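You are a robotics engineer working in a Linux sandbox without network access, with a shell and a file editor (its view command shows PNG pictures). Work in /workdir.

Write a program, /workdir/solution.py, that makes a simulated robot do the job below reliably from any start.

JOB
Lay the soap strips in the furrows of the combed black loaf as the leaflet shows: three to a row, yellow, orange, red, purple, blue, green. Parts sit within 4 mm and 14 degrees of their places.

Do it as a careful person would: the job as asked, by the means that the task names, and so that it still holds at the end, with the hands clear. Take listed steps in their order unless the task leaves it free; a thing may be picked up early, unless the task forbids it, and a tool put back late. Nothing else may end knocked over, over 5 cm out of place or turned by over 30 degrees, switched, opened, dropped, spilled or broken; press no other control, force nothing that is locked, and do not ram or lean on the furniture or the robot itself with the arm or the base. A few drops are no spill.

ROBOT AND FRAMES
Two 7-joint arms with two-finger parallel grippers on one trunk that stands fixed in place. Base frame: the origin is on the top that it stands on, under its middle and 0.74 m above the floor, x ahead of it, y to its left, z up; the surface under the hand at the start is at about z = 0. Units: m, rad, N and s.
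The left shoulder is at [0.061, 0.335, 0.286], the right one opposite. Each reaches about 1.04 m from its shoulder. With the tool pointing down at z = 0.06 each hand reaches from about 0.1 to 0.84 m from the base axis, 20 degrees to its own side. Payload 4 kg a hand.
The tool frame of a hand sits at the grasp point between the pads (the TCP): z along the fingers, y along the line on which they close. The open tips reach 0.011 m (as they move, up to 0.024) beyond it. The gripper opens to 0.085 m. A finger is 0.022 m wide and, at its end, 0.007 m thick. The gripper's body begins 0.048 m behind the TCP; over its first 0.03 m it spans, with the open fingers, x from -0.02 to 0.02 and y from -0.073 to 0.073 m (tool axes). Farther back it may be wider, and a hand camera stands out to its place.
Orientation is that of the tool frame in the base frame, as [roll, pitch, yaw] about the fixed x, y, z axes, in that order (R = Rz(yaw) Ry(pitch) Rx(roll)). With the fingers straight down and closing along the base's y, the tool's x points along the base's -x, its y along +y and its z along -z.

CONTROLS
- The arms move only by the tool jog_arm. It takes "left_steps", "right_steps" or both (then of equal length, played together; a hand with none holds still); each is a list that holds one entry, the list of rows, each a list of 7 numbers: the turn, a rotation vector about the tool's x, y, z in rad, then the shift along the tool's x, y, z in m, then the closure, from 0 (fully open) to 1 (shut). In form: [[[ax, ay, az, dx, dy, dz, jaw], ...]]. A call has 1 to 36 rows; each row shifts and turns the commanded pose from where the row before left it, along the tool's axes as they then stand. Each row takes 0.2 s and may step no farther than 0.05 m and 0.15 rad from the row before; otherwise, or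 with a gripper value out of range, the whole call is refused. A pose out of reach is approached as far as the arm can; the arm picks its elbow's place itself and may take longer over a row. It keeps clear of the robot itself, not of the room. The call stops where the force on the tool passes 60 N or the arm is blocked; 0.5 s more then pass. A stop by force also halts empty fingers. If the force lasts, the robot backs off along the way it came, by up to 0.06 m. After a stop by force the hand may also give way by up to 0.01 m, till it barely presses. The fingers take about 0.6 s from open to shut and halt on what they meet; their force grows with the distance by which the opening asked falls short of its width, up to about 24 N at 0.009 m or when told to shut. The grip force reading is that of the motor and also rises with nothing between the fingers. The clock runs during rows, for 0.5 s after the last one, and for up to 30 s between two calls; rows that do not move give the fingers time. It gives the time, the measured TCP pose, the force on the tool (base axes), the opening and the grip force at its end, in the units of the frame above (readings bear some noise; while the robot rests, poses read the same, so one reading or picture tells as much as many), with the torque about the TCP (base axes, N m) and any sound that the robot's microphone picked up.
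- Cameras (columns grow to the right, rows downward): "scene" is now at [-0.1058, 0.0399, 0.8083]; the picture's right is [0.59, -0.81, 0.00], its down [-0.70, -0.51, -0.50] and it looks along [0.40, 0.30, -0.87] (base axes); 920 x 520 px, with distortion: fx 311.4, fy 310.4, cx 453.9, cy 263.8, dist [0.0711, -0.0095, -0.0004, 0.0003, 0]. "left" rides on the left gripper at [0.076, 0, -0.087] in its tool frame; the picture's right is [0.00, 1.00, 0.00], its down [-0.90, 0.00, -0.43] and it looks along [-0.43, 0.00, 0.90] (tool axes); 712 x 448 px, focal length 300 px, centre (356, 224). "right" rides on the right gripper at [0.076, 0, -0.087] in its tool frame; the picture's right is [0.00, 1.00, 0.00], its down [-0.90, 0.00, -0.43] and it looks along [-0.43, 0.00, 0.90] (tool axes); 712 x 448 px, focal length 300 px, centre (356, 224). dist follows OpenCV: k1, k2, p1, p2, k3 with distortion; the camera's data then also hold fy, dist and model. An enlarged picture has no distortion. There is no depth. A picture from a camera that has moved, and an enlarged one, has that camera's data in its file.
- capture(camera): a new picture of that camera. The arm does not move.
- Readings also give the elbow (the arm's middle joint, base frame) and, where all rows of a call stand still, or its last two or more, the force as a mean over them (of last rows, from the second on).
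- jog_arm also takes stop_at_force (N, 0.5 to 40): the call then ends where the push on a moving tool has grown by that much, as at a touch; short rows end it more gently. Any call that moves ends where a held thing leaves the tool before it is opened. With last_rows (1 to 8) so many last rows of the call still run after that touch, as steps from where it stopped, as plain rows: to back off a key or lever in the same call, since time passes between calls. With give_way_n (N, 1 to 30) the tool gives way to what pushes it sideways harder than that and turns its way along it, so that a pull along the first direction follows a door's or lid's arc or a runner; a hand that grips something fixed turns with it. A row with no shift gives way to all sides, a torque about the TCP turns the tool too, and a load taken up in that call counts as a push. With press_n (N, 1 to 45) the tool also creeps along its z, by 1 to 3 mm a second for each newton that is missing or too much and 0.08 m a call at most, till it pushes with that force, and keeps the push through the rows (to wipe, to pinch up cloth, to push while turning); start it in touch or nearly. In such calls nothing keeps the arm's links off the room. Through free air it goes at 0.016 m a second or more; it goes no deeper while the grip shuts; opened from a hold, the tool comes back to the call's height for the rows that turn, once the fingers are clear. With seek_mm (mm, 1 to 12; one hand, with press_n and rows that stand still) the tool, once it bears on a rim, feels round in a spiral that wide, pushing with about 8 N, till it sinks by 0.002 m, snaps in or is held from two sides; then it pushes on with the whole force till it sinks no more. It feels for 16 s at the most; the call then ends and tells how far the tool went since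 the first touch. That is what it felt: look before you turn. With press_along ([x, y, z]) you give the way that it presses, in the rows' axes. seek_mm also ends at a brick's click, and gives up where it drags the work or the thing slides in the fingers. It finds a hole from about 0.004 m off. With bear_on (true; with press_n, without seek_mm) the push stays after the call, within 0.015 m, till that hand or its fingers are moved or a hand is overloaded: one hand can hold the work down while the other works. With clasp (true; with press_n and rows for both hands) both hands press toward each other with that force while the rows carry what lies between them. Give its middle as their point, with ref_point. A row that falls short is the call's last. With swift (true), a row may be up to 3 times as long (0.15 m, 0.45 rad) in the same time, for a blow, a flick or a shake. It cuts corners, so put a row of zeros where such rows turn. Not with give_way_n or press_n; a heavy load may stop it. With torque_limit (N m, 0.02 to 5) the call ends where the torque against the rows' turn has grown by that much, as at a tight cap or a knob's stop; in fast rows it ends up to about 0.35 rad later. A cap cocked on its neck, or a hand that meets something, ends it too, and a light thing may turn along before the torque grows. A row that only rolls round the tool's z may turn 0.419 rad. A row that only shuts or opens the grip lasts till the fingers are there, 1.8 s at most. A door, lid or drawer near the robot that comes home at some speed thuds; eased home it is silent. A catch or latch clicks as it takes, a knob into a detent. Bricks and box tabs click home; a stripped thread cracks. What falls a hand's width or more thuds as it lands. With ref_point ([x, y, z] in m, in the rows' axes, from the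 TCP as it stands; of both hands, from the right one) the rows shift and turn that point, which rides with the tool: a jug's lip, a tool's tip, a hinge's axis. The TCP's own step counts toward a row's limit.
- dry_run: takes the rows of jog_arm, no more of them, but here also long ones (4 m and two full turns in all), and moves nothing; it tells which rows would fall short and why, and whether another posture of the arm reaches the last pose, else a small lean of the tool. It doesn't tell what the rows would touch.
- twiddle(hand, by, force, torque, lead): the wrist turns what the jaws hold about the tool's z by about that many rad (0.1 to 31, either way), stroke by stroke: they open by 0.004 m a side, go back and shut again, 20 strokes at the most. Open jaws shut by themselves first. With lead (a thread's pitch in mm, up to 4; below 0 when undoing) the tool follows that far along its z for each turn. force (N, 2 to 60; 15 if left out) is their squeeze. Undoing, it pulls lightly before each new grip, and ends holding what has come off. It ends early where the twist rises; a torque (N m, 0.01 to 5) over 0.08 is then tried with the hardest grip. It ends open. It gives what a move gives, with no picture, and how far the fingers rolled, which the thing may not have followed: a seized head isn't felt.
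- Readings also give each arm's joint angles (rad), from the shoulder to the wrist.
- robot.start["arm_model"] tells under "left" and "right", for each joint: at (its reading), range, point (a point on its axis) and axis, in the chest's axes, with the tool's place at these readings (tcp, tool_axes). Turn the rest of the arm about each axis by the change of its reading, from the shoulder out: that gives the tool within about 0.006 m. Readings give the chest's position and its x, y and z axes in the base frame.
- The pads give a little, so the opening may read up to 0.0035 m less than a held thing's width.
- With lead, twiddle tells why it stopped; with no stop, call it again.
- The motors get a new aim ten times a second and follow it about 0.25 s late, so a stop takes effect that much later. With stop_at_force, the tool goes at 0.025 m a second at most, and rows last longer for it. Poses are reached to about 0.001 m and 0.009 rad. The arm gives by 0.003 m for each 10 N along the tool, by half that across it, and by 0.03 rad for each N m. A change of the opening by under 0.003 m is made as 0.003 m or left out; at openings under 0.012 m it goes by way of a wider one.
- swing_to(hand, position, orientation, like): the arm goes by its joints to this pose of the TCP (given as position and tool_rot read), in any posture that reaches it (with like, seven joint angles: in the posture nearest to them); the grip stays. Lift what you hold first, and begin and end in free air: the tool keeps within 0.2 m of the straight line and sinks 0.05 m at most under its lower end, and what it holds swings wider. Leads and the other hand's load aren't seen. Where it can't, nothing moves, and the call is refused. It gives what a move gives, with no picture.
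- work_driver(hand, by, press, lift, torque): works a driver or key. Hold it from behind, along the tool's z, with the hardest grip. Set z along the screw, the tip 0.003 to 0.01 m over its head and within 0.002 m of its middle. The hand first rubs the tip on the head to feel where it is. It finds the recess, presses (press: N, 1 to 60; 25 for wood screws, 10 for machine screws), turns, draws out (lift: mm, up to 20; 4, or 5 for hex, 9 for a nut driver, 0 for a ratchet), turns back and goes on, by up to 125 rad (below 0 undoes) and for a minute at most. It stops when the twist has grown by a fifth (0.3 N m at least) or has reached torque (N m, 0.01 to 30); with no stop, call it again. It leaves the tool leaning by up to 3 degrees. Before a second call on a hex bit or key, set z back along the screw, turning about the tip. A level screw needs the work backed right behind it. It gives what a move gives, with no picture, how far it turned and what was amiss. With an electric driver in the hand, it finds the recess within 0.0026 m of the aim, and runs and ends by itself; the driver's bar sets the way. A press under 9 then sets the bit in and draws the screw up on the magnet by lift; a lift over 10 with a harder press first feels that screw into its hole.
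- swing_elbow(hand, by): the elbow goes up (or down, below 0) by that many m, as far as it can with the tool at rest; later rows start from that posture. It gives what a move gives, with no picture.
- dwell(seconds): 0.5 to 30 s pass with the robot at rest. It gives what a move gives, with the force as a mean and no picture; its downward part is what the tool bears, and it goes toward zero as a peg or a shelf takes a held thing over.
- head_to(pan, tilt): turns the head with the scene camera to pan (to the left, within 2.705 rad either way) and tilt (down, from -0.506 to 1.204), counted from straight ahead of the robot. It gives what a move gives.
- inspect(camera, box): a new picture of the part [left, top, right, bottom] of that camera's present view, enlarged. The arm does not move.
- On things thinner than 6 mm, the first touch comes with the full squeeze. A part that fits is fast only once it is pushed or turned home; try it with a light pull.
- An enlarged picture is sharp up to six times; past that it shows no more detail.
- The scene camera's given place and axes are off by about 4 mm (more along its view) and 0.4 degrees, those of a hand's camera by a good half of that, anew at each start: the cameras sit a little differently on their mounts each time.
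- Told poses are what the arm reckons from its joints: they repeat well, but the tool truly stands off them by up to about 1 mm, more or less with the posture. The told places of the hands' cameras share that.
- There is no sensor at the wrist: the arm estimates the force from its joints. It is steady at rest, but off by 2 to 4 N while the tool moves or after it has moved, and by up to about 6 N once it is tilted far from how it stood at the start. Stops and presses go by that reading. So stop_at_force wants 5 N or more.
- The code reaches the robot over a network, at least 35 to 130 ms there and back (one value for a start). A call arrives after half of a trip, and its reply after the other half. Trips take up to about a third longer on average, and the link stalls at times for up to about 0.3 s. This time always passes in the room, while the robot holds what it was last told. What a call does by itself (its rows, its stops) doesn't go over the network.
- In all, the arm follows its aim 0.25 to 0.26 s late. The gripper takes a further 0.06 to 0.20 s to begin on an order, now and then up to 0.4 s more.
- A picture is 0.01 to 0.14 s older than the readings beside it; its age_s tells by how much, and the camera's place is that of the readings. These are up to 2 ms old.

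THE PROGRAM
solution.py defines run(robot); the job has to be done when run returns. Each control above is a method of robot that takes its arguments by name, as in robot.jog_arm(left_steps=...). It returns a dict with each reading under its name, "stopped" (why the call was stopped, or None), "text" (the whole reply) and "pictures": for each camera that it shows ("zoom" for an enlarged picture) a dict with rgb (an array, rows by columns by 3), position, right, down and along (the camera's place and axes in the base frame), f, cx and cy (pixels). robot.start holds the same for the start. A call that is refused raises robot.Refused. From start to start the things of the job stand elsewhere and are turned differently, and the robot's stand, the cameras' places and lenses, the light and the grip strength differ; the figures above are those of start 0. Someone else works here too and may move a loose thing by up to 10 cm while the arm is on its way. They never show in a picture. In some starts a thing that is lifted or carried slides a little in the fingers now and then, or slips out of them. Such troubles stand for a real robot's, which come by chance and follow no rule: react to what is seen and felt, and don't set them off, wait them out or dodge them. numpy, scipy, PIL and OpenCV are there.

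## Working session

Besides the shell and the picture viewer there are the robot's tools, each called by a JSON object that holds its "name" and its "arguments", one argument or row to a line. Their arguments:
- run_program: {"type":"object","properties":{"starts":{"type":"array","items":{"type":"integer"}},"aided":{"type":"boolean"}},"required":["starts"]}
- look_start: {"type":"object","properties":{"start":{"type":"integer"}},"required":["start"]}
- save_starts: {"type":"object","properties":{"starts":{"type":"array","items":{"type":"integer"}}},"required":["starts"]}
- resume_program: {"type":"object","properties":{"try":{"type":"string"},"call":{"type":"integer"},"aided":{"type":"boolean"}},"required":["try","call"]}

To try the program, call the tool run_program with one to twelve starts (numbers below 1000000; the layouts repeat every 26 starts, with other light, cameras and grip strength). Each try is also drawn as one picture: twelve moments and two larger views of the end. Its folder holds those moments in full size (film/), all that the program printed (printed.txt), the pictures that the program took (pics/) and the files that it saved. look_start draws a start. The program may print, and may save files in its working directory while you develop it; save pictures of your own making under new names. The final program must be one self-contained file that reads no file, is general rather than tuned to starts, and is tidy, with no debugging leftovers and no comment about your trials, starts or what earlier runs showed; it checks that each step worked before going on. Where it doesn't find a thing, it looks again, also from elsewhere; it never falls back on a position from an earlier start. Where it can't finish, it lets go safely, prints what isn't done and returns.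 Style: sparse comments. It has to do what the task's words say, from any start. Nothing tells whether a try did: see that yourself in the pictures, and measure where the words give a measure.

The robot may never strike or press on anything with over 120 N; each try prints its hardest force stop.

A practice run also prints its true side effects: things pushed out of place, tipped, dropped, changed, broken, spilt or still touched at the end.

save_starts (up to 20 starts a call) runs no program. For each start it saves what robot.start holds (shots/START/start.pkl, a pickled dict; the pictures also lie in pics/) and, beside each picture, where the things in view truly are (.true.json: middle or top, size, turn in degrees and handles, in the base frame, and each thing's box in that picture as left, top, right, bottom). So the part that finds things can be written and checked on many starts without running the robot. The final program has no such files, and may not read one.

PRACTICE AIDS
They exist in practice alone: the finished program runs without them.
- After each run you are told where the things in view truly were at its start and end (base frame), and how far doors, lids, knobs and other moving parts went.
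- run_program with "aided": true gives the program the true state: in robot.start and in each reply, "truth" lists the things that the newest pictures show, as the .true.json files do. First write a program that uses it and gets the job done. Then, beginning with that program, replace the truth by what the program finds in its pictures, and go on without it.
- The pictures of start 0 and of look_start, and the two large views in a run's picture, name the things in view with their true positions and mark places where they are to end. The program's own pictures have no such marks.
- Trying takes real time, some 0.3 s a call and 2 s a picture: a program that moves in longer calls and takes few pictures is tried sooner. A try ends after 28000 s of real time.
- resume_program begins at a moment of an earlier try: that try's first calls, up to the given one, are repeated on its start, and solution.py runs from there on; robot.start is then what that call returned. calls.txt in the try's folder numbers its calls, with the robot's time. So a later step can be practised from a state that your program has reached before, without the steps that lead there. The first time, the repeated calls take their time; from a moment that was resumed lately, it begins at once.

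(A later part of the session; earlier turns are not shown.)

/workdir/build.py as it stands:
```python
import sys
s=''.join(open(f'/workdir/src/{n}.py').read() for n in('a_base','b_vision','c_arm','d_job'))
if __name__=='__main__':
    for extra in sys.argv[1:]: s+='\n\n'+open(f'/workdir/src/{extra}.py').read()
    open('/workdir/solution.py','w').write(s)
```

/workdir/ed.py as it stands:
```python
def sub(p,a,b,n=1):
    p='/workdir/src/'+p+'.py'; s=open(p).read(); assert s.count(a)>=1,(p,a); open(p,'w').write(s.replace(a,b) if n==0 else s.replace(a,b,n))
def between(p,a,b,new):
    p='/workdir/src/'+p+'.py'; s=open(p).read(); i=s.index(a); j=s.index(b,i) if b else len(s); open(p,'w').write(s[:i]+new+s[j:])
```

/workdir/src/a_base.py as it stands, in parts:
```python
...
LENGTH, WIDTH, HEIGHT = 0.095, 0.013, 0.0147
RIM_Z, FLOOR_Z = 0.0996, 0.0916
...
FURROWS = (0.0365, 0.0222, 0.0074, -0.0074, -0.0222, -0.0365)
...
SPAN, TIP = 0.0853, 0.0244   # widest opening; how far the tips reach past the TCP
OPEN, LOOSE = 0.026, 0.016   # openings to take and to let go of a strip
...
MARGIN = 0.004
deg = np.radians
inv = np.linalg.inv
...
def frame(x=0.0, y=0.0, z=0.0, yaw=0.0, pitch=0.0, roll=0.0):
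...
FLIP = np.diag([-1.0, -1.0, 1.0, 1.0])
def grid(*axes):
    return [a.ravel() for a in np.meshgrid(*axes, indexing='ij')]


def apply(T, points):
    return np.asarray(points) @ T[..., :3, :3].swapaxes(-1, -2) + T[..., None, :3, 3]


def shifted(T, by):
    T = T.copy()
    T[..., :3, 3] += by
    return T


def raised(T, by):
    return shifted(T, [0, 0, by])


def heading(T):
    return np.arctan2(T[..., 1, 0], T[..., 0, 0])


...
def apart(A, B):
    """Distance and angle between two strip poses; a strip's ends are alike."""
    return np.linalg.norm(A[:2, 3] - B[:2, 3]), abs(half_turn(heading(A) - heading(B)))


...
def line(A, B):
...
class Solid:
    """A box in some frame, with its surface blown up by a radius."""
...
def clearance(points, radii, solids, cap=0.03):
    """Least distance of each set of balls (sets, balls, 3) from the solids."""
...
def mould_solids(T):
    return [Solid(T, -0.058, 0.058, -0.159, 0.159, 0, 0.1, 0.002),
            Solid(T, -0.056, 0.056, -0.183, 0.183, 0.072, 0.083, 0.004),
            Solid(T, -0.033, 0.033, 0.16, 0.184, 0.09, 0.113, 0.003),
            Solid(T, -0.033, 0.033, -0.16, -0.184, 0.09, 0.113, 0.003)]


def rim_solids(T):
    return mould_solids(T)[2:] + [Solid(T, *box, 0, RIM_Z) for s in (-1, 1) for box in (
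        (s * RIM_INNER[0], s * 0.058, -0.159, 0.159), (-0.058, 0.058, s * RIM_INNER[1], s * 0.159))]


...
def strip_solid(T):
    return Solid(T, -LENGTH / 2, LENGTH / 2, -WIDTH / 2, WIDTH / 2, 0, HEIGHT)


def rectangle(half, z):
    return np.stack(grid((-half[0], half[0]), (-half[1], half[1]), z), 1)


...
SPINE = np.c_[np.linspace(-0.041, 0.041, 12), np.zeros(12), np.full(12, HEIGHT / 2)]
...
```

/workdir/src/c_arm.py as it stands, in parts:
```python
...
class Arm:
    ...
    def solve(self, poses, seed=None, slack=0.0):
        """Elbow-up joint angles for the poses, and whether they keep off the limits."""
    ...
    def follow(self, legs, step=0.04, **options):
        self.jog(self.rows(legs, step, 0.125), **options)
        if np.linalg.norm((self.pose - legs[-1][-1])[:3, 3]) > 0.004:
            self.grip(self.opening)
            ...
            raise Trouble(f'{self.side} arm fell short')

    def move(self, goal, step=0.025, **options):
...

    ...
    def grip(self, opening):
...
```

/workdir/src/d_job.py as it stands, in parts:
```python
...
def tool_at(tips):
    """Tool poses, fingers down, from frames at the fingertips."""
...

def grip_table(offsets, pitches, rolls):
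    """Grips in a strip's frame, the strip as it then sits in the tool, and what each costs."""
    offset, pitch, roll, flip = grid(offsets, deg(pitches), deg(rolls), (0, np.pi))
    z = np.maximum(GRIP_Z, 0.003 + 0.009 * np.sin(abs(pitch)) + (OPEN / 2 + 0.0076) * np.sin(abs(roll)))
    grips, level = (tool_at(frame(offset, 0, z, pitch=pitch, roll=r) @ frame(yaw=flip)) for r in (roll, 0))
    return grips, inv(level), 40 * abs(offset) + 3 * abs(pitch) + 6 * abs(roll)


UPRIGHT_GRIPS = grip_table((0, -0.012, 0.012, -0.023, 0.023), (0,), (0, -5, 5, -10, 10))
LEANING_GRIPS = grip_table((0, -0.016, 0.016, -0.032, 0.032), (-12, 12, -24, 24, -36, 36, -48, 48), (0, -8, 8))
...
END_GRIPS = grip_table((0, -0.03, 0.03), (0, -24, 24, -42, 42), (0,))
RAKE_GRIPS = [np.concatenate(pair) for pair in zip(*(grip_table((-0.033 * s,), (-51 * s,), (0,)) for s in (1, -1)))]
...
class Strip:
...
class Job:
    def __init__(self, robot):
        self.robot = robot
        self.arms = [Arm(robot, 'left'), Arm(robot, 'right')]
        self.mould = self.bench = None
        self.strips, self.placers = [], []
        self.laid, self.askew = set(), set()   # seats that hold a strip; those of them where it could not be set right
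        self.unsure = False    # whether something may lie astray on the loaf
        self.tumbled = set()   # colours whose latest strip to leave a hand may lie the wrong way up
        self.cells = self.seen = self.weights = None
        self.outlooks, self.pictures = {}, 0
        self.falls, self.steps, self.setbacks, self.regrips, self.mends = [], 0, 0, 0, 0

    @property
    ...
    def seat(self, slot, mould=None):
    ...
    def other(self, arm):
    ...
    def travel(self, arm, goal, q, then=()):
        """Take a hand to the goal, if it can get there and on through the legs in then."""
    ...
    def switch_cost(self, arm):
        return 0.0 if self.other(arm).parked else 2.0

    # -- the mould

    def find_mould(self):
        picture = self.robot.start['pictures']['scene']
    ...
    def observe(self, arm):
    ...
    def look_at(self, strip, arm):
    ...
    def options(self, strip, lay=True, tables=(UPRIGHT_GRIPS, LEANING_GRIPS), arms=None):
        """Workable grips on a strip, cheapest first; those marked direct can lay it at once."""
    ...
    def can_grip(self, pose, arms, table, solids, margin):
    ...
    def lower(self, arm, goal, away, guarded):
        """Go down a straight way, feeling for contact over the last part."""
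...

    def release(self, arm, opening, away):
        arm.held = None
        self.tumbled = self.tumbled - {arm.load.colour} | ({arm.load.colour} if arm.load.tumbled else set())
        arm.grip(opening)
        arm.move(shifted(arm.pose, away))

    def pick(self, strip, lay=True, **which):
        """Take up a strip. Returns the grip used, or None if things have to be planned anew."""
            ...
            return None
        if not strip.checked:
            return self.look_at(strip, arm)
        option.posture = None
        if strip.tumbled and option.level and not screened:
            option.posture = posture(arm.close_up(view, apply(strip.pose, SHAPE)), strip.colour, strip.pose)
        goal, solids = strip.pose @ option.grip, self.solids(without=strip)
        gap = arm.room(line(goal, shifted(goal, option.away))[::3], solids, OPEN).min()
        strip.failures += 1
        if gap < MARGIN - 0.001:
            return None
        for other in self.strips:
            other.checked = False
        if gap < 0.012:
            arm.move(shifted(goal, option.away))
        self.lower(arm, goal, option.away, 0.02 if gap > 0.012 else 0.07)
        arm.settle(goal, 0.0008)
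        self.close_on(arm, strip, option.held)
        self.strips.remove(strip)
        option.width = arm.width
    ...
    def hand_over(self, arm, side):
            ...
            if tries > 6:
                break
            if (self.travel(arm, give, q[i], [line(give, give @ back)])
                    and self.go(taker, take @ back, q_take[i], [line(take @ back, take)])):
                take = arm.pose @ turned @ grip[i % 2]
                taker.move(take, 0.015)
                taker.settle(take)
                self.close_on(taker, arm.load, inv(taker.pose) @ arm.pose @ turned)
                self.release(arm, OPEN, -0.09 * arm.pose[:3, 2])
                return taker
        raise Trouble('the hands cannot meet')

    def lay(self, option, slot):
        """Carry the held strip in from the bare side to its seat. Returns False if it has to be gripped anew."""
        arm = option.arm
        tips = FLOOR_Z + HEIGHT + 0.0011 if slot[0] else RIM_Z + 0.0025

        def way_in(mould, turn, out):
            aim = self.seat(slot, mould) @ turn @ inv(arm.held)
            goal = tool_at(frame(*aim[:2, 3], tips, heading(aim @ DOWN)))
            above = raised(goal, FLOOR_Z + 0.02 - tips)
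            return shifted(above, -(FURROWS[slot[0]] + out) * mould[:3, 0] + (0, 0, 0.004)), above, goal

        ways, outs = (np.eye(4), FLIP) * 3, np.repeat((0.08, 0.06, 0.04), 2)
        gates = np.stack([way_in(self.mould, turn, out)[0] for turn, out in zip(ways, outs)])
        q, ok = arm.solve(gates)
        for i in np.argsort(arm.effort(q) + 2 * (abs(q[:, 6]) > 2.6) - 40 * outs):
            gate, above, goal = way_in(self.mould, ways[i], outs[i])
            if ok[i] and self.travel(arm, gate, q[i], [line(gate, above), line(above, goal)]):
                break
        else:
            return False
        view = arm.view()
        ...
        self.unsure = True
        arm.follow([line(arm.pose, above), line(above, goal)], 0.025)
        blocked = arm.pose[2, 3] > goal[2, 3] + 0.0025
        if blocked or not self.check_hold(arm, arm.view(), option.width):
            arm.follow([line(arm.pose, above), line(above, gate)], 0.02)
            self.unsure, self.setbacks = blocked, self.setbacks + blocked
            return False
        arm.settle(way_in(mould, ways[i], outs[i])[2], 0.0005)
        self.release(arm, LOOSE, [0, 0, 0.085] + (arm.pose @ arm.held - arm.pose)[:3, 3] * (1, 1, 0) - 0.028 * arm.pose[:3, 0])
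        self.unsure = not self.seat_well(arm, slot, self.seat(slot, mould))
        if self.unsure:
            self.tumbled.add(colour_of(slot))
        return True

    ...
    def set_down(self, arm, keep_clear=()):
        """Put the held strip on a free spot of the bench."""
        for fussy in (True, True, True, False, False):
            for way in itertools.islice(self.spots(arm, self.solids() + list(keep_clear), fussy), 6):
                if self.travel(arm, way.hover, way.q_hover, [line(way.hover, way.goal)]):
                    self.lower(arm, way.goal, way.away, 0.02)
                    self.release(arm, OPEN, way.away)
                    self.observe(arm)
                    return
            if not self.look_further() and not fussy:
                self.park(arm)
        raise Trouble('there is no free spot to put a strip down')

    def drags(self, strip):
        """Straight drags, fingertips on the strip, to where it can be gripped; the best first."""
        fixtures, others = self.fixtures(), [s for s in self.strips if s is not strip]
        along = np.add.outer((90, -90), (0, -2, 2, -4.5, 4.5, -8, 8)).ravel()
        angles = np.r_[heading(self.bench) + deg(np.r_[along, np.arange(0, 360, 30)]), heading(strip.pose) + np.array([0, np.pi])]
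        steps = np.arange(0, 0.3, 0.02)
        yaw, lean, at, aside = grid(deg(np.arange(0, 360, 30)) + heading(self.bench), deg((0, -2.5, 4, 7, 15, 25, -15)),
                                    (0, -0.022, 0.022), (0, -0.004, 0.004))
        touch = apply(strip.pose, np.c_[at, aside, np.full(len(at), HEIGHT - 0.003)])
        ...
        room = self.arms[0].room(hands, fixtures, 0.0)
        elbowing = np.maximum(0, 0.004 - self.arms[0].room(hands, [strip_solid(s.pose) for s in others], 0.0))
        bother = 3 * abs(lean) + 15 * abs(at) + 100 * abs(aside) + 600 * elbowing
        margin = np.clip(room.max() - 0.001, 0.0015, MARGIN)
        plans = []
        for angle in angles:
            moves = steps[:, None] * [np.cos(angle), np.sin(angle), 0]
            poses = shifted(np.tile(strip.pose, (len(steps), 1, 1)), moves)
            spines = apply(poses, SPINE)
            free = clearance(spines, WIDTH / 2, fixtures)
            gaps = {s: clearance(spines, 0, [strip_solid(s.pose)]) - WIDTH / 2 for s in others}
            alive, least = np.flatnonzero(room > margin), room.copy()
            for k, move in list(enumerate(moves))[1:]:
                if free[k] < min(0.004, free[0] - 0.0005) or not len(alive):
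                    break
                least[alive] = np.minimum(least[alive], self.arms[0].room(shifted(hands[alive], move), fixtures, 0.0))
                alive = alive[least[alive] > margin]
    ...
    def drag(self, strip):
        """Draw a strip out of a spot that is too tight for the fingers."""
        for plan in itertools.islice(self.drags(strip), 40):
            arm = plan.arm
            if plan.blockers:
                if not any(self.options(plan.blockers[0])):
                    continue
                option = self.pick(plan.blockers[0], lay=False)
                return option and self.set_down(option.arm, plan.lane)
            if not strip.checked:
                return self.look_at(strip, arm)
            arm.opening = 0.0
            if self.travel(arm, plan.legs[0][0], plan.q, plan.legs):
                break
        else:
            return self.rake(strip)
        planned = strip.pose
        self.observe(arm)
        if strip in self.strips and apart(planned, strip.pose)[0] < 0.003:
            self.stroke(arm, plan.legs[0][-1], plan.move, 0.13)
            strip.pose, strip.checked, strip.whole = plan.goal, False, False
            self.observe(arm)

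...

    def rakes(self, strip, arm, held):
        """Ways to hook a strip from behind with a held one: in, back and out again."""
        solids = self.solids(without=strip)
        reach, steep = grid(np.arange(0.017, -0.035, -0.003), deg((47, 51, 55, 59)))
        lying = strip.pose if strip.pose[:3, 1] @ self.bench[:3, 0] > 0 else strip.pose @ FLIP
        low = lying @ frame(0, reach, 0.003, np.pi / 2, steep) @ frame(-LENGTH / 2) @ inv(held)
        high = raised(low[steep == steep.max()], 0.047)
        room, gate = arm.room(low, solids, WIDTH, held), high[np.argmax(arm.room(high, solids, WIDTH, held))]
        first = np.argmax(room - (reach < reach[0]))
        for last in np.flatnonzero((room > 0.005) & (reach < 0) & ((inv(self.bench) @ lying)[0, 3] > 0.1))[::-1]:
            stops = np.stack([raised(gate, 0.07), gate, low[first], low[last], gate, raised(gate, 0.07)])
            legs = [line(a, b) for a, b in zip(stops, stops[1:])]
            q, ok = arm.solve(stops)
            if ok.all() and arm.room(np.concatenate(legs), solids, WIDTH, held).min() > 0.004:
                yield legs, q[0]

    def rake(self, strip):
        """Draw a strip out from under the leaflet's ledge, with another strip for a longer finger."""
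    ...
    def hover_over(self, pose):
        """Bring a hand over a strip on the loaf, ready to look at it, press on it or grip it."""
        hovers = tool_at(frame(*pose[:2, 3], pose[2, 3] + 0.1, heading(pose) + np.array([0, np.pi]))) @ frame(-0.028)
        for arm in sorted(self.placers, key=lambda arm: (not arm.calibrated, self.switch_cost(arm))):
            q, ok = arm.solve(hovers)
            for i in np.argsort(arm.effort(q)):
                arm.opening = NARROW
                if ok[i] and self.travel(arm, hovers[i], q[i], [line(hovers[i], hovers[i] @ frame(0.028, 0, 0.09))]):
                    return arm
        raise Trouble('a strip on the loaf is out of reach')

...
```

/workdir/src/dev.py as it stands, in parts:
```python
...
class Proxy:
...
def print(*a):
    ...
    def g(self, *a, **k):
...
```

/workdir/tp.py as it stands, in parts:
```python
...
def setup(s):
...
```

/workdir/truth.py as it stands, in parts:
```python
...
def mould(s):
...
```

View /workdir/t.png

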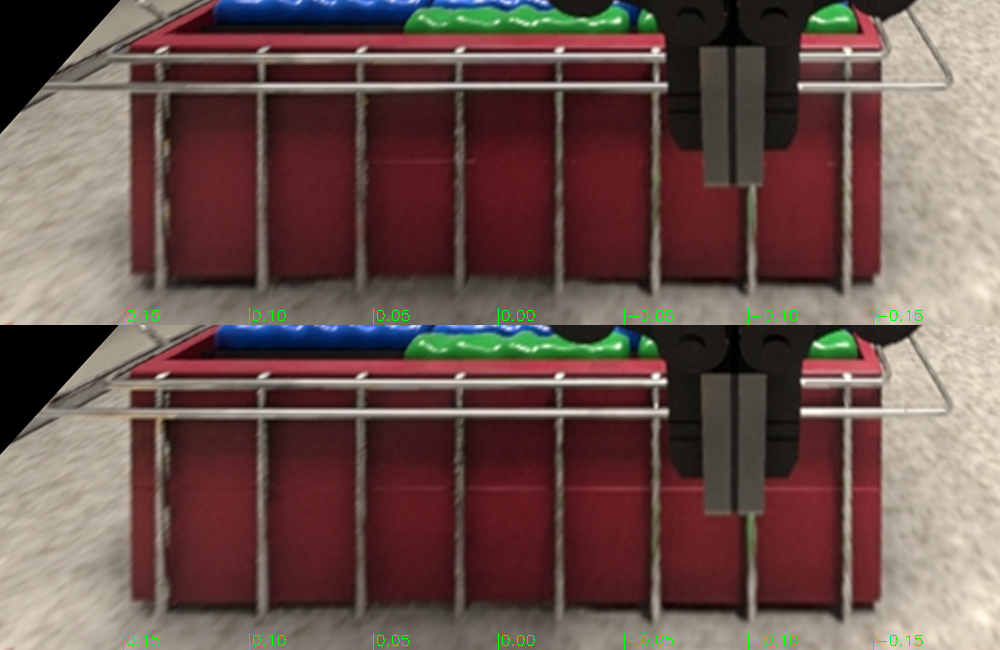

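```bash
cd /workdir && cp -r src src_bak_031 && cat ed.py && cat > e1.py <<'E'
from ed import *
# ---- A: grips and dipped release
sub('d_job','''def grip_table(offsets, pitches, rolls):''','''def overhead(pose):
    """Where a hand hovers to look at a strip on the loaf."""
    return tool_at(frame(*pose[:2, 3], pose[2, 3] + 0.1, heading(pose))) @ frame(-0.028)


def dipped(held):
    """The tool's pose over a seat for letting go of a strip.

    The tips just clear the strips beside it. A strip that is held near one end has its other end dipped
    into the furrow, which keeps it from rolling as it drops.
    """
    x, _, z = apply(inv(held), [(0, 0, TIP)])[0]
    clear = HEIGHT + 0.0011
    dip = np.arcsin((clear - z - 0.001) / (LENGTH / 2 + abs(x) - 0.009)) if abs(x) > 0.018 else 0.0
    pose = frame(pitch=-np.sign(x) * dip) @ inv(held)
    return raised(pose, clear - apply(pose, rectangle((0.009, 0), TIP))[:, 2].min())


def grip_table(offsets, pitches, rolls, best=0.0):''')
sub('d_job','''    return grips, inv(level), 40 * abs(offset) + 3 * abs(pitch) + 6 * abs(roll)
''','''    return grips, inv(level), 50 * abs(offset * np.cos(flip) - best) + 3 * abs(pitch) + 6 * abs(roll)


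def touches(pose, yaw):
    """Poses of the shut hand on a strip's top or behind an end of it; the way each end is pushed (else 0); their cost."""
    yaws = deg(np.arange(0, 360, 30)) + yaw - heading(pose)
    on_top = grid((0, -0.02, 0.02, -0.036, 0.036), (0, -0.004, 0.004), yaws, deg((0, -2.5, 2.5, 7, -7, 15, -15)))
    behind = grid((-0.06, 0.06), (0, -0.004, 0.004, -0.007, 0.007), deg((90, -90)), deg((0, -12, 12, -22, 22, -32, 32, -42, 42)))
    at, aside, yaw, lean = np.hstack([on_top, np.array(behind)[:, abs(behind[1] * behind[3]) < 0.002]])
    push = -np.sign(at) * (abs(at) > LENGTH / 2)
    z = np.where(push, 0.003 + 0.009 * np.sin(abs(lean)), HEIGHT - 0.003)
    return tool_at(pose @ frame(at, aside, z, yaw, lean)), push, 3 * abs(lean) + 15 * abs(at) + 100 * abs(aside)
''')
sub('d_job','UPRIGHT_GRIPS = grip_table((0, -0.012, 0.012, -0.023, 0.023), (0,), (0, -5, 5, -10, 10))',
 'UPRIGHT_GRIPS = grip_table((0, -0.012, 0.012, -0.022, 0.022, -0.03, 0.03), (0,), (0, -5, 5, -10, 10), best=0.03)')
sub('d_job','''    def release(self, arm, opening, away):''','''    def release(self, arm, opening, then):''')
sub('d_job','''        arm.grip(opening)
        arm.move(shifted(arm.pose, away))
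''','''        arm.grip(opening)
        arm.move(then)
''')
sub('d_job','self.release(arm, OPEN, -0.09 * arm.pose[:3, 2])','self.release(arm, OPEN, arm.pose @ back)')
sub('d_job','self.release(arm, OPEN, way.away)','self.release(arm, OPEN, way.hover)')
between('d_job','''        tips = FLOOR_Z + HEIGHT + 0.0011 if slot[0]''','''        gates = np.stack''','''
        def way_in(mould, turn, out):
            goal = self.seat(slot, mould) @ turn @ dipped(arm.held)
            above = raised(goal, 0.011)
            return shifted(above, -(FURROWS[slot[0]] + out) * mould[:3, 0] + (0, 0, 0.004)), above, goal

        ways, outs = (np.eye(4), FLIP) * 4, np.repeat((0.1, 0.08, 0.06, 0.04), 2)
''')
sub('d_job','''        self.release(arm, LOOSE, [0, 0, 0.085] + (arm.pose @ arm.held - arm.pose)[:3, 3] * (1, 1, 0) - 0.028 * arm.pose[:3, 0])
''','''        self.release(arm, LOOSE, overhead(self.seat(slot, mould) @ ways[i] @ FLIP))
''')
sub('d_job','''        hovers = tool_at(frame(*pose[:2, 3], pose[2, 3] + 0.1, heading(pose) + np.array([0, np.pi]))) @ frame(-0.028)
''','''        hovers = np.stack([overhead(pose), overhead(pose @ FLIP)])
''')
# ---- B: strokes
between('d_job','    def drags(self, strip):','    def rakes(self','''    def lanes(self, strip, hands, push, cost):
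        """Straight moves that a strip could make, each with the hand poses that could bring it about, best first."""
        fixtures, others = self.fixtures(), [s for s in self.strips if s is not strip]
        room = self.arms[0].room(hands, fixtures, 0.0)
        margin = np.clip(room - 0.001, 0.0015, MARGIN)
        cost = cost + 600 * np.maximum(0, 0.004 - self.arms[0].room(hands, [strip_solid(s.pose) for s in others], 0.0))
        along = np.add.outer((90, -90), (0, -2, 2, -4.5, 4.5, -8, 8)).ravel()
        angles = np.r_[heading(self.bench) + deg(np.r_[along, np.arange(0, 360, 30)]), heading(strip.pose) + np.array([0, np.pi])]
        steps = np.arange(0, 0.3, 0.02)
        for way in frame(yaw=angles)[:, :3, 0]:
            poses = shifted(np.tile(strip.pose, (len(steps), 1, 1)), steps[:, None] * way)
            spines, axial = apply(poses, SPINE), way @ strip.pose[:3, 0]
            free = clearance(spines, WIDTH / 2, fixtures)
            gaps = {s: clearance(spines, 0, [strip_solid(s.pose)]) - WIDTH / 2 for s in others}
            # fingers that lean toward a sideways move slide off the strip's top
            works = np.where(push, push * axial > 0.998, (hands[:, :3, 2] @ way > -0.05) | (abs(axial) > 0.98))
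            alive, least = np.flatnonzero(works & (room > margin)), room.copy()
            for k in range(1, len(steps)):
                if free[k] < min(0.004, free[0] - 0.0005) or not len(alive):
                    break
                least[alive] = np.minimum(least[alive], self.arms[0].room(shifted(hands[alive], steps[k] * way), fixtures, 0.0))
                alive = alive[least[alive] > margin[alive]]
                if len(alive):
                    costs = cost[alive] + np.interp(least[alive], (0, MARGIN, 0.012), (9, 3, 0))
                    blockers = [s for s in others if gaps[s][:k + 1].min() < min(0.012, gaps[s][0] - 0.001)]
                    yield SimpleNamespace(move=steps[k] * way, poses=poses[:k + 1], blockers=blockers, order=alive[np.argsort(costs)],
                                          margin=margin, cost=8 * steps[k] + 4 * len(blockers) + costs.min())

    def drags(self, strip):
        """Strokes that bring a strip to where it can be gripped, the best first; then those that only make it freer."""
        fixtures, others = self.fixtures(), [s for s in self.strips if s is not strip]
        hands, push, cost = touches(strip.pose, heading(self.bench))
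        lanes = sorted(self.lanes(strip, hands, push, cost), key=lambda lane: lane.cost)

        def freedom(move):
            return (self.arms[0].room(shifted(hands[::5], move), fixtures, 0.0) > MARGIN).sum()

        def useful():
            for lane in lanes:
                solids = fixtures + [strip_solid(s.pose) for s in others if s not in lane.blockers]
                if self.can_grip(lane.poses[-1], self.arms, END_GRIPS, solids, 0.009):
                    yield lane
            now = freedom(0)
            gains = [(freedom(lane.move) - now, lane) for lane in lanes if len(lane.poses) in (2, 4)]
            yield from (lane for gain, lane in sorted(gains, key=lambda pair: pair[1].cost - pair[0]) if gain > 2)

        for lane, arm in ((lane, arm) for lane in useful() for arm in sorted(self.arms, key=self.reluctance)):
            stops = [shifted(hands[lane.order] @ frame(z=-z), t * lane.move) for t, z in ((0, 0.13), (0, 0), (1, 0), (1, 0.13))]
            q, ok = arm.solve(stops[0])
            for stop in stops[1:]:
                ok &= arm.solve(stop, q)[1]
            for k in np.flatnonzero(ok)[:2]:
                i, legs = lane.order[k], [line(a[k], b[k]) for a, b in zip(stops, stops[1:])]
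                if arm.room(np.concatenate(legs[::2])[::3], fixtures, 0.0).min() > lane.margin[i]:
                    under = [s for s in others if push[i] and arm.room(hands[i, None], [strip_solid(s.pose)], 0.0)[0] < 0.002]
                    yield SimpleNamespace(arm=arm, q=q[k], legs=legs, move=lane.move, poses=lane.poses,
                                          blockers=lane.blockers + under, force=7 if push[i] else 35)

    def drag(self, strip):
        """Move a strip out of a spot that is too tight for the fingers."""
        for plan in itertools.islice(self.drags(strip), 2 * strip.failures, 50):
            arm = plan.arm
            if plan.blockers:
                if not any(self.options(plan.blockers[0])):
                    continue
                option = self.pick(plan.blockers[0], lay=False)
                return option and self.set_down(option.arm, [strip_solid(pose) for pose in plan.poses])
            if not strip.checked:
                return self.look_at(strip, arm)
            arm.opening = 0.0
            if self.travel(arm, plan.legs[0][0], plan.q, plan.legs):
                break
        else:
            return self.rake(strip)
        planned = strip.pose
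        self.observe(arm)
        if strip in self.strips and apart(planned, strip.pose)[0] < 0.003:
            strip.checked = strip.whole = False
            self.tumbled |= {strip.colour} if strip.tumbled else set()
            self.stroke(arm, plan.legs[0][-1], plan.move, 0.13, plan.force)
            strip.pose = plan.poses[-1]
            self.observe(arm)

    def stroke(self, arm, touch, move, back, force=35):
        """Set the shut fingertips against a strip, take it along slowly and draw them back."""
        away = -touch[:3, 2]
        self.lower(arm, shifted(touch, 0.007 * away), (back - 0.007) * away, 0.7 * back * away[2])
        arm.follow([line(arm.pose, touch), line(touch, shifted(touch, move))], 0.003, stop_at_force=force)
        arm.move(shifted(touch, move + back * away), 0.02)

''')
sub('d_job','''        return 0.0 if self.other(arm).parked else 2.0
''','''        return 0.0 if self.other(arm).parked else 2.0

    def reluctance(self, arm):
        return not arm.calibrated, self.switch_cost(arm)
''')
sub('d_job','sorted(self.placers, key=lambda arm: (not arm.calibrated, self.switch_cost(arm)))','sorted(self.placers, key=self.reluctance)')
sub('a_base','''    return [Solid(T, -0.058, 0.058, -0.159, 0.159, 0, 0.1, 0.002),
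''','''    return [Solid(T, -0.0545, 0.0545, -0.1555, 0.1555, 0, 0.1, 0.002),
            Solid(T, -0.058, 0.058, -0.159, 0.159, 0.075, 0.1, 0.002),
''')
sub('a_base','mould_solids(T)[2:]','mould_solids(T)[3:]')
E
python e1.py && python build.py && grep -n "mould_solids" src/*.py | cut -c1-140
```

```text
def sub(p,a,b,n=1):
    p='/workdir/src/'+p+'.py'; s=open(p).read(); assert s.count(a)>=1,(p,a); open(p,'w').write(s.replace(a,b) if n==0 else s.replace(a,b,n))
def between(p,a,b,new):
    p='/workdir/src/'+p+'.py'; s=open(p).read(); i=s.index(a); j=s.index(b,i) if b else len(s); open(p,'w').write(s[:i]+new+s[j:])
src/a_base.py:144:def mould_solids(T):
src/a_base.py:153:    return mould_solids(T)[3:] + [Solid(T, *box, 0, RIM_Z) for s in (-1, 1) for box in (
src/d_job.py:90:        solids += mould_solids(self.mould) + bench_solids(self.bench)
src/d_job.py:480:        spots = spots[clearance(spots[:, None], 0, mould_solids(self.mould), 0.1) > 0.08]
src/d_job.py:877:            self.unsure |= clearance(where[None, None, :3, 3] * (1, 1, 0), 0, mould_solids(self.mould), 0.1)[0] < 0.06
```

```bash
cd /workdir && cat > e2.py <<'E'
from ed import *
sub('d_job','itertools.islice(self.drags(strip), 2 * strip.failures, 50)','itertools.islice(self.drags(strip), 40)')
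sub('d_job','''        lanes = sorted(self.lanes(strip, hands, push, cost), key=lambda lane: lane.cost)
''','''        tried = [hand for pose, hand in self.strokes if apart(pose, strip.pose)[0] < 0.015]
        for hand in tried:
            cost = cost + 4 * (np.linalg.norm((hands - hand)[:, :3, 3], axis=1) < 0.015)
        lanes = sorted(self.lanes(strip, hands, push, cost), key=lambda lane: lane.cost) if len(tried) < 6 else []
''')
sub('d_job','''            strip.checked = strip.whole = False
            self.tumbled |=''','''            strip.checked = strip.whole = False
            self.strokes.append((planned, plan.legs[0][-1]))
            self.tumbled |=''')
sub('d_job','''        self.falls, self.steps, self.setbacks, self.regrips, self.mends = [], 0, 0, 0, 0
''','''        self.falls, self.strokes = [], []
        self.steps = self.setbacks = self.regrips = self.mends = 0
''')
sub('d_job','''            strip.failures += 1
            self.look_at(strip, self.placers[0])
''','''            strip.failures += 1
            self.setbacks += strip.failures > 3
            self.look_at(strip, self.placers[0])
''')
E
python e2.py && python build.py && cat > t2.py <<'E'
# coverage: random lone strips near fixtures
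from tp import *
rng=np.random.default_rng(int(sys.argv[1])); s=int(sys.argv[1])
job=setup(s); job.strips=[]; job.laid={(0,0)}
held = next(held for held in RAKE_GRIPS[1] if held[0, 0] > 0 and held[0, 3] > 0)
F=job.fixtures(); n=0; res={}; T=[]
fixed=[(.024,.18,171),(-.042,.188,179),(-.074,-.092,90),(-.063,-.1,90),(-.063,0,90),(0,.163,0),(.063,0,90),(0,-.17,5)]
while n<int(sys.argv[2]):
    u,v,a=rng.uniform(-.13,.15),rng.uniform(-.26,.26),rng.choice([rng.uniform(0,180),rng.normal(90,8),rng.normal(0,8)])
    show=bool(fixed) and len(sys.argv)>3
    if show: u,v,a=fixed.pop(0)
    P=job.mould@frame(u,v,0,deg(a))
    if clearance(apply(P,SPINE)[None],WIDTH/2,F)[0]<-.0005: continue
    t=Strip('green',False); t.pose=P; job.strips=[t]
    if any(job.options(t)): continue
    n+=1; t0=time.process_time(); p=next(job.drags(t),None); T.append(time.process_time()-t0)
    k=('push' if p.force<10 else 'drag')+('' if job.can_grip(p.poses[-1],job.arms,END_GRIPS,F,.009) else '~') if p else 'rake' if any(any(job.rakes(t,a,held)) for a in job.arms) else 'NONE'
    res[k]=res.get(k,0)+1
    if k=='NONE' or T[-1]>20 or show: print(s,k,round(u,3),round(v,3),round(a),round(T[-1]),*([np.round(p.move[:2],3),'at',np.round((inv(P)@p.legs[0][-1]@frame(z=TIP))[:3,3],3),'lean',np.degrees(np.arcsin(-p.legs[0][-1][:2,2])).round()] if p else []),flush=True)
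print(s,res,'cpu',np.mean(T).round(1),np.max(T).round(1))
E
nproc; export OMP_NUM_THREADS=1 OPENBLAS_NUM_THREADS=1; (timeout 560 python t2.py 17 40 1 & timeout 560 python t2.py 1 40 & timeout 560 python t2.py 8 40 & timeout 560 python t2.py 19 40 & wait)
```

```text
2
17 NONE 0.024 0.18 171 0
17 drag -0.074 -0.092 90 2 [ 0.   -0.08] at [0.    0.004 0.012] lean [-15.   0.]
17 push -0.063 -0.1 90 1 [ 0.   -0.06] at [0.06  0.007 0.005] lean [-12.   0.]
17 push -0.063 0 90 1 [0.   0.16] at [-0.06   0.007  0.005] lean [-12.   0.]
17 push 0.063 0 90 2 [0.   0.16] at [-0.06  -0.007  0.005] lean [12. -0.]
17 NONE 0 -0.17 5 0
19 NONE 0.136 0.054 152 4
8 NONE 0.136 -0.062 147 4
19 NONE 0.126 0.006 -1 5
1 NONE 0.127 0.17 6 4
19 NONE 0.116 -0.149 -2 4
19 NONE 0.142 -0.14 5 4
8 NONE 0.12 0.18 14 4
17 NONE 0.124 0.064 13 5
1 NONE 0.13 0.064 -6 5
19 NONE 0.118 0.006 15 5
1 NONE 0.14 0.076 170 4
19 NONE 0.144 0.051 47 0
17 NONE 0.131 -0.112 8 5
17 NONE 0.136 -0.055 4 4
17 NONE 0.142 -0.115 5 3
1 NONE 0.129 0.085 29 5
19 NONE 0.134 -0.122 -3 5
8 NONE 0.143 -0.028 -13 5
19 NONE 0.142 0.038 14 4
8 NONE 0.136 -0.017 8 4
19 NONE 0.123 0.073 11 5
17 NONE 0.027 -0.18 7 0
17 NONE 0.13 -0.102 -16 5
17 NONE 0.149 -0.149 46 0
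19 NONE 0.136 0.181 16 3
19 NONE 0.122 0.153 -7 4
1 NONE 0.108 0.11 36 4
17 NONE 0.119 0.05 -11 5
1 NONE 0.131 -0.176 -11 4
17 NONE 0.124 0.153 -2 5
17 {'NONE': 11, 'drag': 12, 'push': 4, 'drag~': 7, 'rake': 6} cpu 2.6 5.3
19 NONE 0.119 -0.091 158 5
8 {'rake': 8, 'drag': 20, 'NONE': 4, 'drag~': 7, 'push': 1} cpu 2.7 4.8
19 NONE 0.149 0.057 -5 3
1 {'drag': 19, 'drag~': 7, 'NONE': 6, 'rake': 8} cpu 2.8 7.1
19 {'drag': 17, 'NONE': 13, 'rake': 5, 'push': 1, 'drag~': 4} cpu 2.7 5.2
```

```bash
cd /workdir && cat > t11.py <<'E'
from tp import *
np.set_printoptions(precision=4,suppress=True,linewidth=200)
job=setup(17); job.strips=[]; job.laid={(0,0)}; F=job.fixtures()
u,v,a=map(float,sys.argv[1:4])
P=job.mould@frame(u,v,0,deg(a)); t=Strip('green',False); t.pose=P; job.strips=[t]
hands,push,cost=touches(P,heading(job.bench)); room=job.arms[0].room(hands,F,0.)
print(len(hands),(room>.0015).sum(),((room>.0015)&(push!=0)).sum())
for i in np.flatnonzero((room>.0015)&(push>0)):
    print(np.round((inv(P)@hands[i]@frame(z=TIP))[:3,3],3),np.degrees(np.arcsin(-hands[i][:2,2])).round(),'cam',hands[i][:2,0].round(1),np.array([job.arms[0].room(shifted(hands[i,None],d*P[:3,0]),F,0.)[0] for d in np.arange(0,.14,.02)]),[a.solve(hands[i,None])[1][0] for a in job.arms])
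for l in job.lanes(t,hands,push,cost): print(l.move,len(l.order),job.can_grip(l.poses[-1],job.arms,END_GRIPS,F,.009))
E
python t11.py .024 .18 171 | head -60
```

```text
1360 6 6
[ 0.0198 -0.0031  0.    ] 4 False
[ 0.0395 -0.0063  0.    ] 4 False
[ 0.0593 -0.0094  0.    ] 3 False
[ 0.079  -0.0125  0.    ] 3 False
[ 0.0988 -0.0156  0.    ] 2 False
```

```bash
cd /workdir && cat > e3.py <<'E'
from ed import *
between('d_job','def touches(pose, yaw):','UPRIGHT_GRIPS =','''def press_table(yaw):
    """The shut fingertips on a strip's top, in its frame: poses, no way of their own, costs."""
    at, aside, yaw, lean = grid((0, -0.02, 0.02, -0.036, 0.036), (0, -0.004, 0.004), deg(np.arange(0, 360, 30)) + yaw,
                                deg((0, -2.5, 2.5, 7, -7, 15, -15)))
    return tool_at(frame(at, aside, HEIGHT - 0.003, yaw, lean)), np.zeros((len(at), 3)), 3 * abs(lean) + 15 * abs(at) + 100 * abs(aside)


def push_table():
    """The shut fingertips behind a strip's end or hooked over its top: poses, the ways they push, costs."""
    side, flip, lean, at = grid((-1, 1), (0, np.pi), deg((0, 12, 22, 32, 42)), (-0.06, 0.06, 0, -0.02, 0.02, -0.036, 0.036))
    end, sin, cos = abs(at) > LENGTH / 2, np.sin(lean), np.cos(lean)
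    out = np.where(end, np.interp(lean, deg((12, 32)), (0.007, 0)), -0.003 - 0.006 * cos - 0.005 * sin)
    z = np.where(end, 0.003 + 0.009 * sin, HEIGHT + 0.0018 + 0.006 * sin - 0.005 * cos)
    poses = tool_at(frame(at, side * out, z, side * np.pi / 2, lean) @ frame(yaw=flip))
    return poses, np.c_[-np.sign(at) * end, side * ~end, 0 * at], 1 + 3 * lean + 60 * abs(at) * ~end


''')
sub('d_job','''            # fingers that lean toward a sideways move slide off the strip's top
            works = np.where(push, push * axial > 0.998, (hands[:, :3, 2] @ way > -0.05) | (abs(axial) > 0.98))
''','''            # pressing fingers that lean toward a sideways move slide off the strip's top
            works = np.where(pushes.any(1), pushes @ (way @ strip.pose[:3, :3]) > np.where(pushes[:, 0], 0.998, 0.85),
                             (hands[:, :3, 2] @ way > -0.05) | (abs(way @ strip.pose[:3, 0]) > 0.98))
''')
sub('d_job','spines, axial = apply(poses, SPINE), way @ strip.pose[:3, 0]','spines = apply(poses, SPINE)')
sub('d_job','def lanes(self, strip, hands, push, cost)','def lanes(self, strip, hands, pushes, cost)')
sub('d_job','self.lanes(strip, hands, push, cost)','self.lanes(strip, hands, pushes, cost)')
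sub('d_job','''        hands, push, cost = touches(strip.pose, heading(self.bench))
''','''        hands, pushes, cost = map(np.concatenate, zip(press_table(heading(self.bench) - heading(strip.pose)), push_table()))
        hands = strip.pose @ hands
''')
sub('d_job','if push[i] and arm.room','if pushes[i, 0] and arm.room')
sub('d_job','force=7 if push[i] else 35','force=7 if pushes[i, 0] else 35')
sub('d_job','hands[::5]','hands[::2]')
sub('d_job','for lane in lanes if len(lane.poses) in (2, 4)]','for lane in lanes[:60]]')
sub('d_job','if gain > 2)','if gain > 1)')
E
python e3.py && python build.py; sed -i "s/k=('push' if p.force<10 else 'drag')/k=('push' if p.force<10 else 'hook' if abs((inv(P)@p.legs[0][-1]@frame(z=TIP))[1,3])>.006 else 'drag')/" t2.py; export OMP_NUM_THREADS=1 OPENBLAS_NUM_THREADS=1; (timeout 560 python t2.py 17 45 1 & timeout 560 python t2.py 19 45 & wait)
```

```text
17 hook 0.024 0.18 171 1 [0.   0.08] at [0.036 0.011 0.017] lean [ 6. 41.]
17 drag -0.074 -0.092 90 2 [ 0.   -0.08] at [0.    0.004 0.012] lean [-15.   0.]
17 push -0.063 -0.1 90 1 [ 0.   -0.06] at [0.06  0.007 0.005] lean [-12.   0.]
17 push -0.063 0 90 1 [0.   0.16] at [-0.06   0.007  0.005] lean [-12.   0.]
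17 push 0.063 0 90 2 [0.   0.16] at [-0.06  -0.007  0.005] lean [12. -0.]
17 NONE 0 -0.17 5 0
19 NONE 0.126 0.006 -1 7
17 NONE 0.124 0.064 13 7
19 NONE 0.118 0.006 15 7
19 NONE 0.144 0.051 47 0
19 NONE 0.123 0.073 11 7
17 NONE 0.149 -0.149 46 0
17 NONE 0.119 0.05 -11 7
19 NONE 0.119 -0.091 158 6
17 {'hook': 2, 'drag': 16, 'push': 4, 'NONE': 4, 'drag~': 14, 'rake': 5} cpu 3.3 7.4
19 {'drag': 21, 'drag~': 14, 'rake': 4, 'NONE': 5, 'push': 1} cpu 3.5 7.2
```

```bash
cd /workdir && cat > e4.py <<'E'
from ed import *
between('d_job','''            # pressing fingers that lean''','''            for k in range(1, len(steps)):''','''            # pressing fingers that lean toward a sideways move slide off the strip's top
            sliding = (hands[:, :3, 2] @ way < -0.05) & (abs(way @ strip.pose[:3, 0]) < 0.98)
            askew = np.where(pushes[:, 0], 800, 50) * (1 - pushes @ (way @ strip.pose[:3, :3]))
            risk = np.where(pushes.any(1), askew, 99 * sliding)
            alive, least = np.flatnonzero((risk < 8) & (room > margin)), room.copy()
''')
sub('d_job','costs = cost[alive] + np.interp','costs = (cost + risk)[alive] + np.interp')
E
python e4.py && python build.py; cat > t2.py <<'E'
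# coverage: random lone strips near fixtures, multi-step with ideal strokes
from tp import *
rng=np.random.default_rng(int(sys.argv[1])); s=int(sys.argv[1])
job=setup(s); job.strips=[]; job.laid={(0,0)}
held = next(held for held in RAKE_GRIPS[1] if held[0, 0] > 0 and held[0, 3] > 0)
F=job.fixtures(); n=0; res={}; T=[]
fixed=[(.024,.18,171),(0,.165,0),(0,-.17,5),(.01,.172,-8),(.03,-.175,10)]
while n<int(sys.argv[2]):
    u,v,a=rng.uniform(-.13,.15),rng.uniform(-.26,.26),rng.choice([rng.uniform(0,180),rng.normal(90,8),rng.normal(0,8)])
    show=bool(fixed) and len(sys.argv)>3
    if show: u,v,a=fixed.pop(0)
    P=job.mould@frame(u,v,0,deg(a))
    if clearance(apply(P,SPINE)[None],WIDTH/2,F)[0]<-.0005: continue
    t=Strip('green',False); t.pose=P; job.strips=[t]
    if any(job.options(t)): continue
    n+=1; K=[]; job.strokes=[]
    for _ in range(5):
        if any(job.options(t)): break
        t0=time.process_time(); p=next(job.drags(t),None); T.append(time.process_time()-t0)
        if not p: K.append('rake' if any(any(job.rakes(t,a,held)) for a in job.arms) else 'NONE'); break
        K.append(('push' if p.force<10 else 'hook' if abs((inv(t.pose)@p.legs[0][-1]@frame(z=TIP))[1,3])>.006 else 'drag')+(str(np.round(p.move[:2],2)) if show else ''))
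        job.strokes.append((t.pose,p.legs[0][-1])); t.pose=p.poses[-1]
    k=' '.join(K); res[k]=res.get(k,0)+1
    if 'NONE' in k or len(K)>3 or show: print(s,k,round(u,3),round(v,3),round(a),'->',np.round((inv(job.mould)@t.pose)[:2,3],3),flush=True)
print(s,res,'cpu',np.mean(T).round(1),np.max(T).round(1))
E
export OMP_NUM_THREADS=1 OPENBLAS_NUM_THREADS=1; (timeout 560 python t2.py 17 40 1 & timeout 560 python t2.py 2 40 1 & wait)
```

```text
17 hook[0.01 0.08] 0.024 0.18 171 -> [0.035 0.259]
2 hook[0.01 0.08] 0.024 0.18 171 -> [0.035 0.259]
17 NONE 0 0.165 0 -> [0.    0.165]
2 NONE 0 0.165 0 -> [0.    0.165]
17 NONE 0 -0.17 5 -> [ 0.   -0.17]
2 NONE 0 -0.17 5 -> [ 0.   -0.17]
17 NONE 0.01 0.172 -8 -> [0.01  0.172]
2 NONE 0.01 0.172 -8 -> [0.01  0.172]
17 NONE 0.03 -0.175 10 -> [ 0.03  -0.175]
2 NONE 0.03 -0.175 10 -> [ 0.03  -0.175]
2 drag NONE 0.143 0.048 -6 -> [0.125 0.058]
17 drag NONE 0.11 0.105 -5 -> [0.12  0.122]
17 drag NONE 0.137 0.071 21 -> [0.119 0.081]
2 drag NONE 0.138 -0.171 10 -> [ 0.124 -0.072]
17 NONE 0.124 0.064 13 -> [0.124 0.064]
2 NONE 0.147 0.123 113 -> [0.147 0.123]
17 drag NONE 0.131 -0.112 8 -> [ 0.126 -0.072]
17 drag NONE 0.136 -0.055 4 -> [ 0.126 -0.038]
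17 drag NONE 0.142 -0.115 5 -> [ 0.125 -0.105]
2 drag NONE 0.121 -0.168 -3 -> [ 0.121 -0.128]
2 drag NONE 0.129 0.053 14 -> [0.126 0.093]
2 NONE 0.141 0.047 56 -> [0.141 0.047]
2 drag NONE 0.142 0.091 -5 -> [0.125 0.101]
17 drag NONE 0.145 0.108 171 -> [0.125 0.108]
2 {'hook[0.01 0.08]': 1, 'NONE': 6, 'drag': 17, 'drag NONE': 5, 'drag drag': 4, 'rake': 3, 'push': 3, 'drag rake': 1} cpu 3.1 7.1
17 drag NONE 0.13 -0.102 -16 -> [ 0.124 -0.063]
17 NONE 0.149 -0.149 46 -> [ 0.149 -0.149]
17 drag NONE 0.112 -0.098 -11 -> [ 0.121 -0.039]
17 NONE 0.119 0.05 -11 -> [0.119 0.05 ]
17 drag NONE 0.124 0.153 -2 -> [0.124 0.113]
17 {'hook[0.01 0.08]': 1, 'NONE': 7, 'push': 2, 'drag': 11, 'drag drag': 5, 'drag NONE': 9, 'hook': 1, 'rake': 4} cpu 4.0 7.7
```

```bash
cd /workdir && cat > t11.py <<'E'
from tp import *
np.set_printoptions(precision=4,suppress=True,linewidth=200)
job=setup(17); job.strips=[]; job.laid={(0,0)}; F=job.fixtures()
u,v,a=map(float,sys.argv[1:4])
P=job.mould@frame(u,v,0,deg(a)); t=Strip('green',False); t.pose=P; job.strips=[t]
hands,pushes,cost=push_table(); hands=P@hands; room=job.arms[0].room(hands,F,0.)
for i in np.flatnonzero((pushes[:,0]>0)):
    if hands[i][1,2]<-.3: print(np.round((inv(P)@hands[i]@frame(z=TIP))[:3,3],3),np.degrees(np.arcsin(-hands[i][:2,2])).round(),'cam',hands[i][:2,0].round(1),np.array([job.arms[0].room(shifted(hands[i,None],d*P[:3,0]),F,0.)[0] for d in np.arange(0,.16,.02)]),[a.solve(hands[i,None])[1][0] for a in job.arms])
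for l in job.lanes(t,hands,pushes,cost): print(l.move,len(l.order),job.can_grip(l.poses[-1],job.arms,END_GRIPS,F,.009))
E
python t11.py 0 .165 0 | head -60;python t11.py 0 .172 0 | head -60
```

```text
[-0.06   0.004  0.006] [ 0. 22.] cam [-0.  -0.9] [-0.014 -0.014 -0.014 -0.014 -0.014 -0.014 -0.014 -0.014] [np.True_, np.False_]
[-0.06   0.     0.008] [ 0. 32.] cam [-0.  -0.8] [-0.0001 -0.0001 -0.0001 -0.0001 -0.0001 -0.0001 -0.0001 -0.014 ] [np.True_, np.False_]
[-0.06   0.     0.009] [ 0. 42.] cam [-0.  -0.7] [ 0.0008  0.0008  0.0008  0.0008  0.0008  0.0008  0.0008 -0.01  ] [np.True_, np.False_]
[-0.06   0.004  0.006] [ 0. 22.] cam [0.  0.9] [-0.014 -0.014 -0.014 -0.014 -0.014 -0.014 -0.014 -0.014] [np.True_, np.False_]
[-0.06   0.     0.008] [ 0. 32.] cam [0.  0.8] [-0.0001 -0.0001 -0.0001 -0.0001 -0.0001 -0.0001 -0.0001 -0.014 ] [np.True_, np.False_]
[-0.06   0.     0.009] [ 0. 42.] cam [0.  0.7] [ 0.0008  0.0008  0.0008  0.0008  0.0008  0.0008 -0.0025 -0.01  ] [np.True_, np.False_]
[-0.06   0.004  0.006] [ 0. 22.] cam [-0.  -0.9] [-0.014 -0.014 -0.014 -0.014 -0.014 -0.014 -0.014 -0.014] [np.True_, np.False_]
[-0.06   0.     0.008] [ 0. 32.] cam [-0.  -0.8] [ 0.0019  0.0019  0.0019  0.0019  0.0019  0.0019  0.0019 -0.01  ] [np.True_, np.False_]
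[-0.06   0.     0.009] [ 0. 42.] cam [-0.  -0.7] [ 0.0078  0.0078  0.0078  0.0078  0.0078  0.0078  0.0078 -0.01  ] [np.True_, np.False_]
[-0.06   0.004  0.006] [ 0. 22.] cam [0.  0.9] [-0.014 -0.014 -0.014 -0.014 -0.014 -0.014 -0.014 -0.014] [np.True_, np.False_]
[-0.06   0.     0.008] [ 0. 32.] cam [0.  0.8] [ 0.0019  0.0019  0.0019  0.0019  0.0019  0.0019  0.0019 -0.01  ] [np.True_, np.False_]
[-0.06   0.     0.009] [ 0. 42.] cam [0.  0.7] [ 0.0078  0.0078  0.0078  0.0078  0.0078  0.0039 -0.009  -0.01  ] [np.True_, np.False_]
[0.02 0.   0.  ] 4 False
[0.04 0.   0.  ] 4 False
[0.06 0.   0.  ] 4 False
[0.08 0.   0.  ] 4 False
[0.1 0.  0. ] 3 False
[0.12 0.   0.  ] 3 False
[-0.02  0.    0.  ] 3 False
[-0.04  0.    0.  ] 3 False
[-0.06  0.    0.  ] 3 False
[-0.08  0.    0.  ] 3 False
[-0.1  0.   0. ] 3 True
[-0.12  0.    0.  ] 3 True
[-0.14  0.    0.  ] 3 True
[-0.16  0.    0.  ] 3 True
[-0.18  0.    0.  ] 3 True
[-0.2  0.   0. ] 3 True
[-0.22  0.    0.  ] 3 True
[-0.24  0.    0.  ] 3 True
[-0.26  0.    0.  ] 3 True
[0.02 0.   0.  ] 4 False
[0.04 0.   0.  ] 4 False
[0.06 0.   0.  ] 4 False
[0.08 0.   0.  ] 4 False
[0.1 0.  0. ] 3 False
[0.12 0.   0.  ] 3 False
[-0.02  0.    0.  ] 3 False
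[-0.04  0.    0.  ] 3 False
[-0.06  0.    0.  ] 3 False
[-0.08  0.    0.  ] 3 False
[-0.1  0.   0. ] 3 True
[-0.12  0.    0.  ] 3 True
[-0.14  0.    0.  ] 3 True
[-0.16  0.    0.  ] 3 True
[-0.18  0.    0.  ] 3 True
[-0.2  0.   0. ] 3 True
[-0.22  0.    0.  ] 3 True
[-0.24  0.    0.  ] 3 True
[-0.26  0.    0.  ] 3 True
```

```bash
cd /workdir && cat >> t11.py <<'E'
print('----')
l=[l for l in job.lanes(t,hands,pushes,cost) if abs(l.move[0]+.1)<.005][0]
for arm in job.arms:
    stops = [shifted(hands[l.order] @ frame(z=-z), t * l.move) for t, z in ((0, 0.13), (0, 0), (1, 0), (1, 0.13))]
    q,ok=arm.solve(stops[0]); print(arm.side,q,ok,[arm.solve(s,q)[1] for s in stops])
    for k in range(len(q)):
        legs=[line(a[k], b[k]) for a, b in zip(stops, stops[1:])]
        print(l.margin[l.order[k]],[arm.room(g[::3],F,0.).min().round(4) for g in legs])
E
python t11.py 0 .172 0 | sed -n '/----/,$p'
```

```text
----
left [[-0.5424  0.6961  0.      1.821  -0.6756  1.1584  2.5634]
 [-0.4116  0.5585  0.      1.8889 -0.6026  1.0287  2.3877]
 [-0.4118  0.5585  0.      1.889  -0.6026  1.0287 -0.7537]] [ True  True  True] [array([ True,  True,  True]), array([ True,  True,  True]), array([ True,  True,  True]), array([ True,  True,  True])]
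0.004 [np.float64(0.0108), np.float64(0.0078), np.float64(0.0078)]
0.0015 [np.float64(0.0012), np.float64(0.0019), np.float64(0.0012)]
0.0015 [np.float64(0.0012), np.float64(0.0019), np.float64(0.0012)]
right [[ 1.1689  1.504   0.     -0.0438  0.2151  2.3198 -2.6579]
 [ 1.134   1.4398  0.      0.0196  0.1662  2.1548 -2.6509]
 [ 1.1299  1.3147  0.      0.3     0.145   2.0261  0.4071]] [False False False] [array([False, False, False]), array([False, False, False]), array([False, False, False]), array([False, False, False])]
0.004 [np.float64(0.0108), np.float64(0.0078), np.float64(0.0078)]
0.0015 [np.float64(0.0012), np.float64(0.0019), np.float64(0.0012)]
0.0015 [np.float64(0.0012), np.float64(0.0019), np.float64(0.0012)]
```

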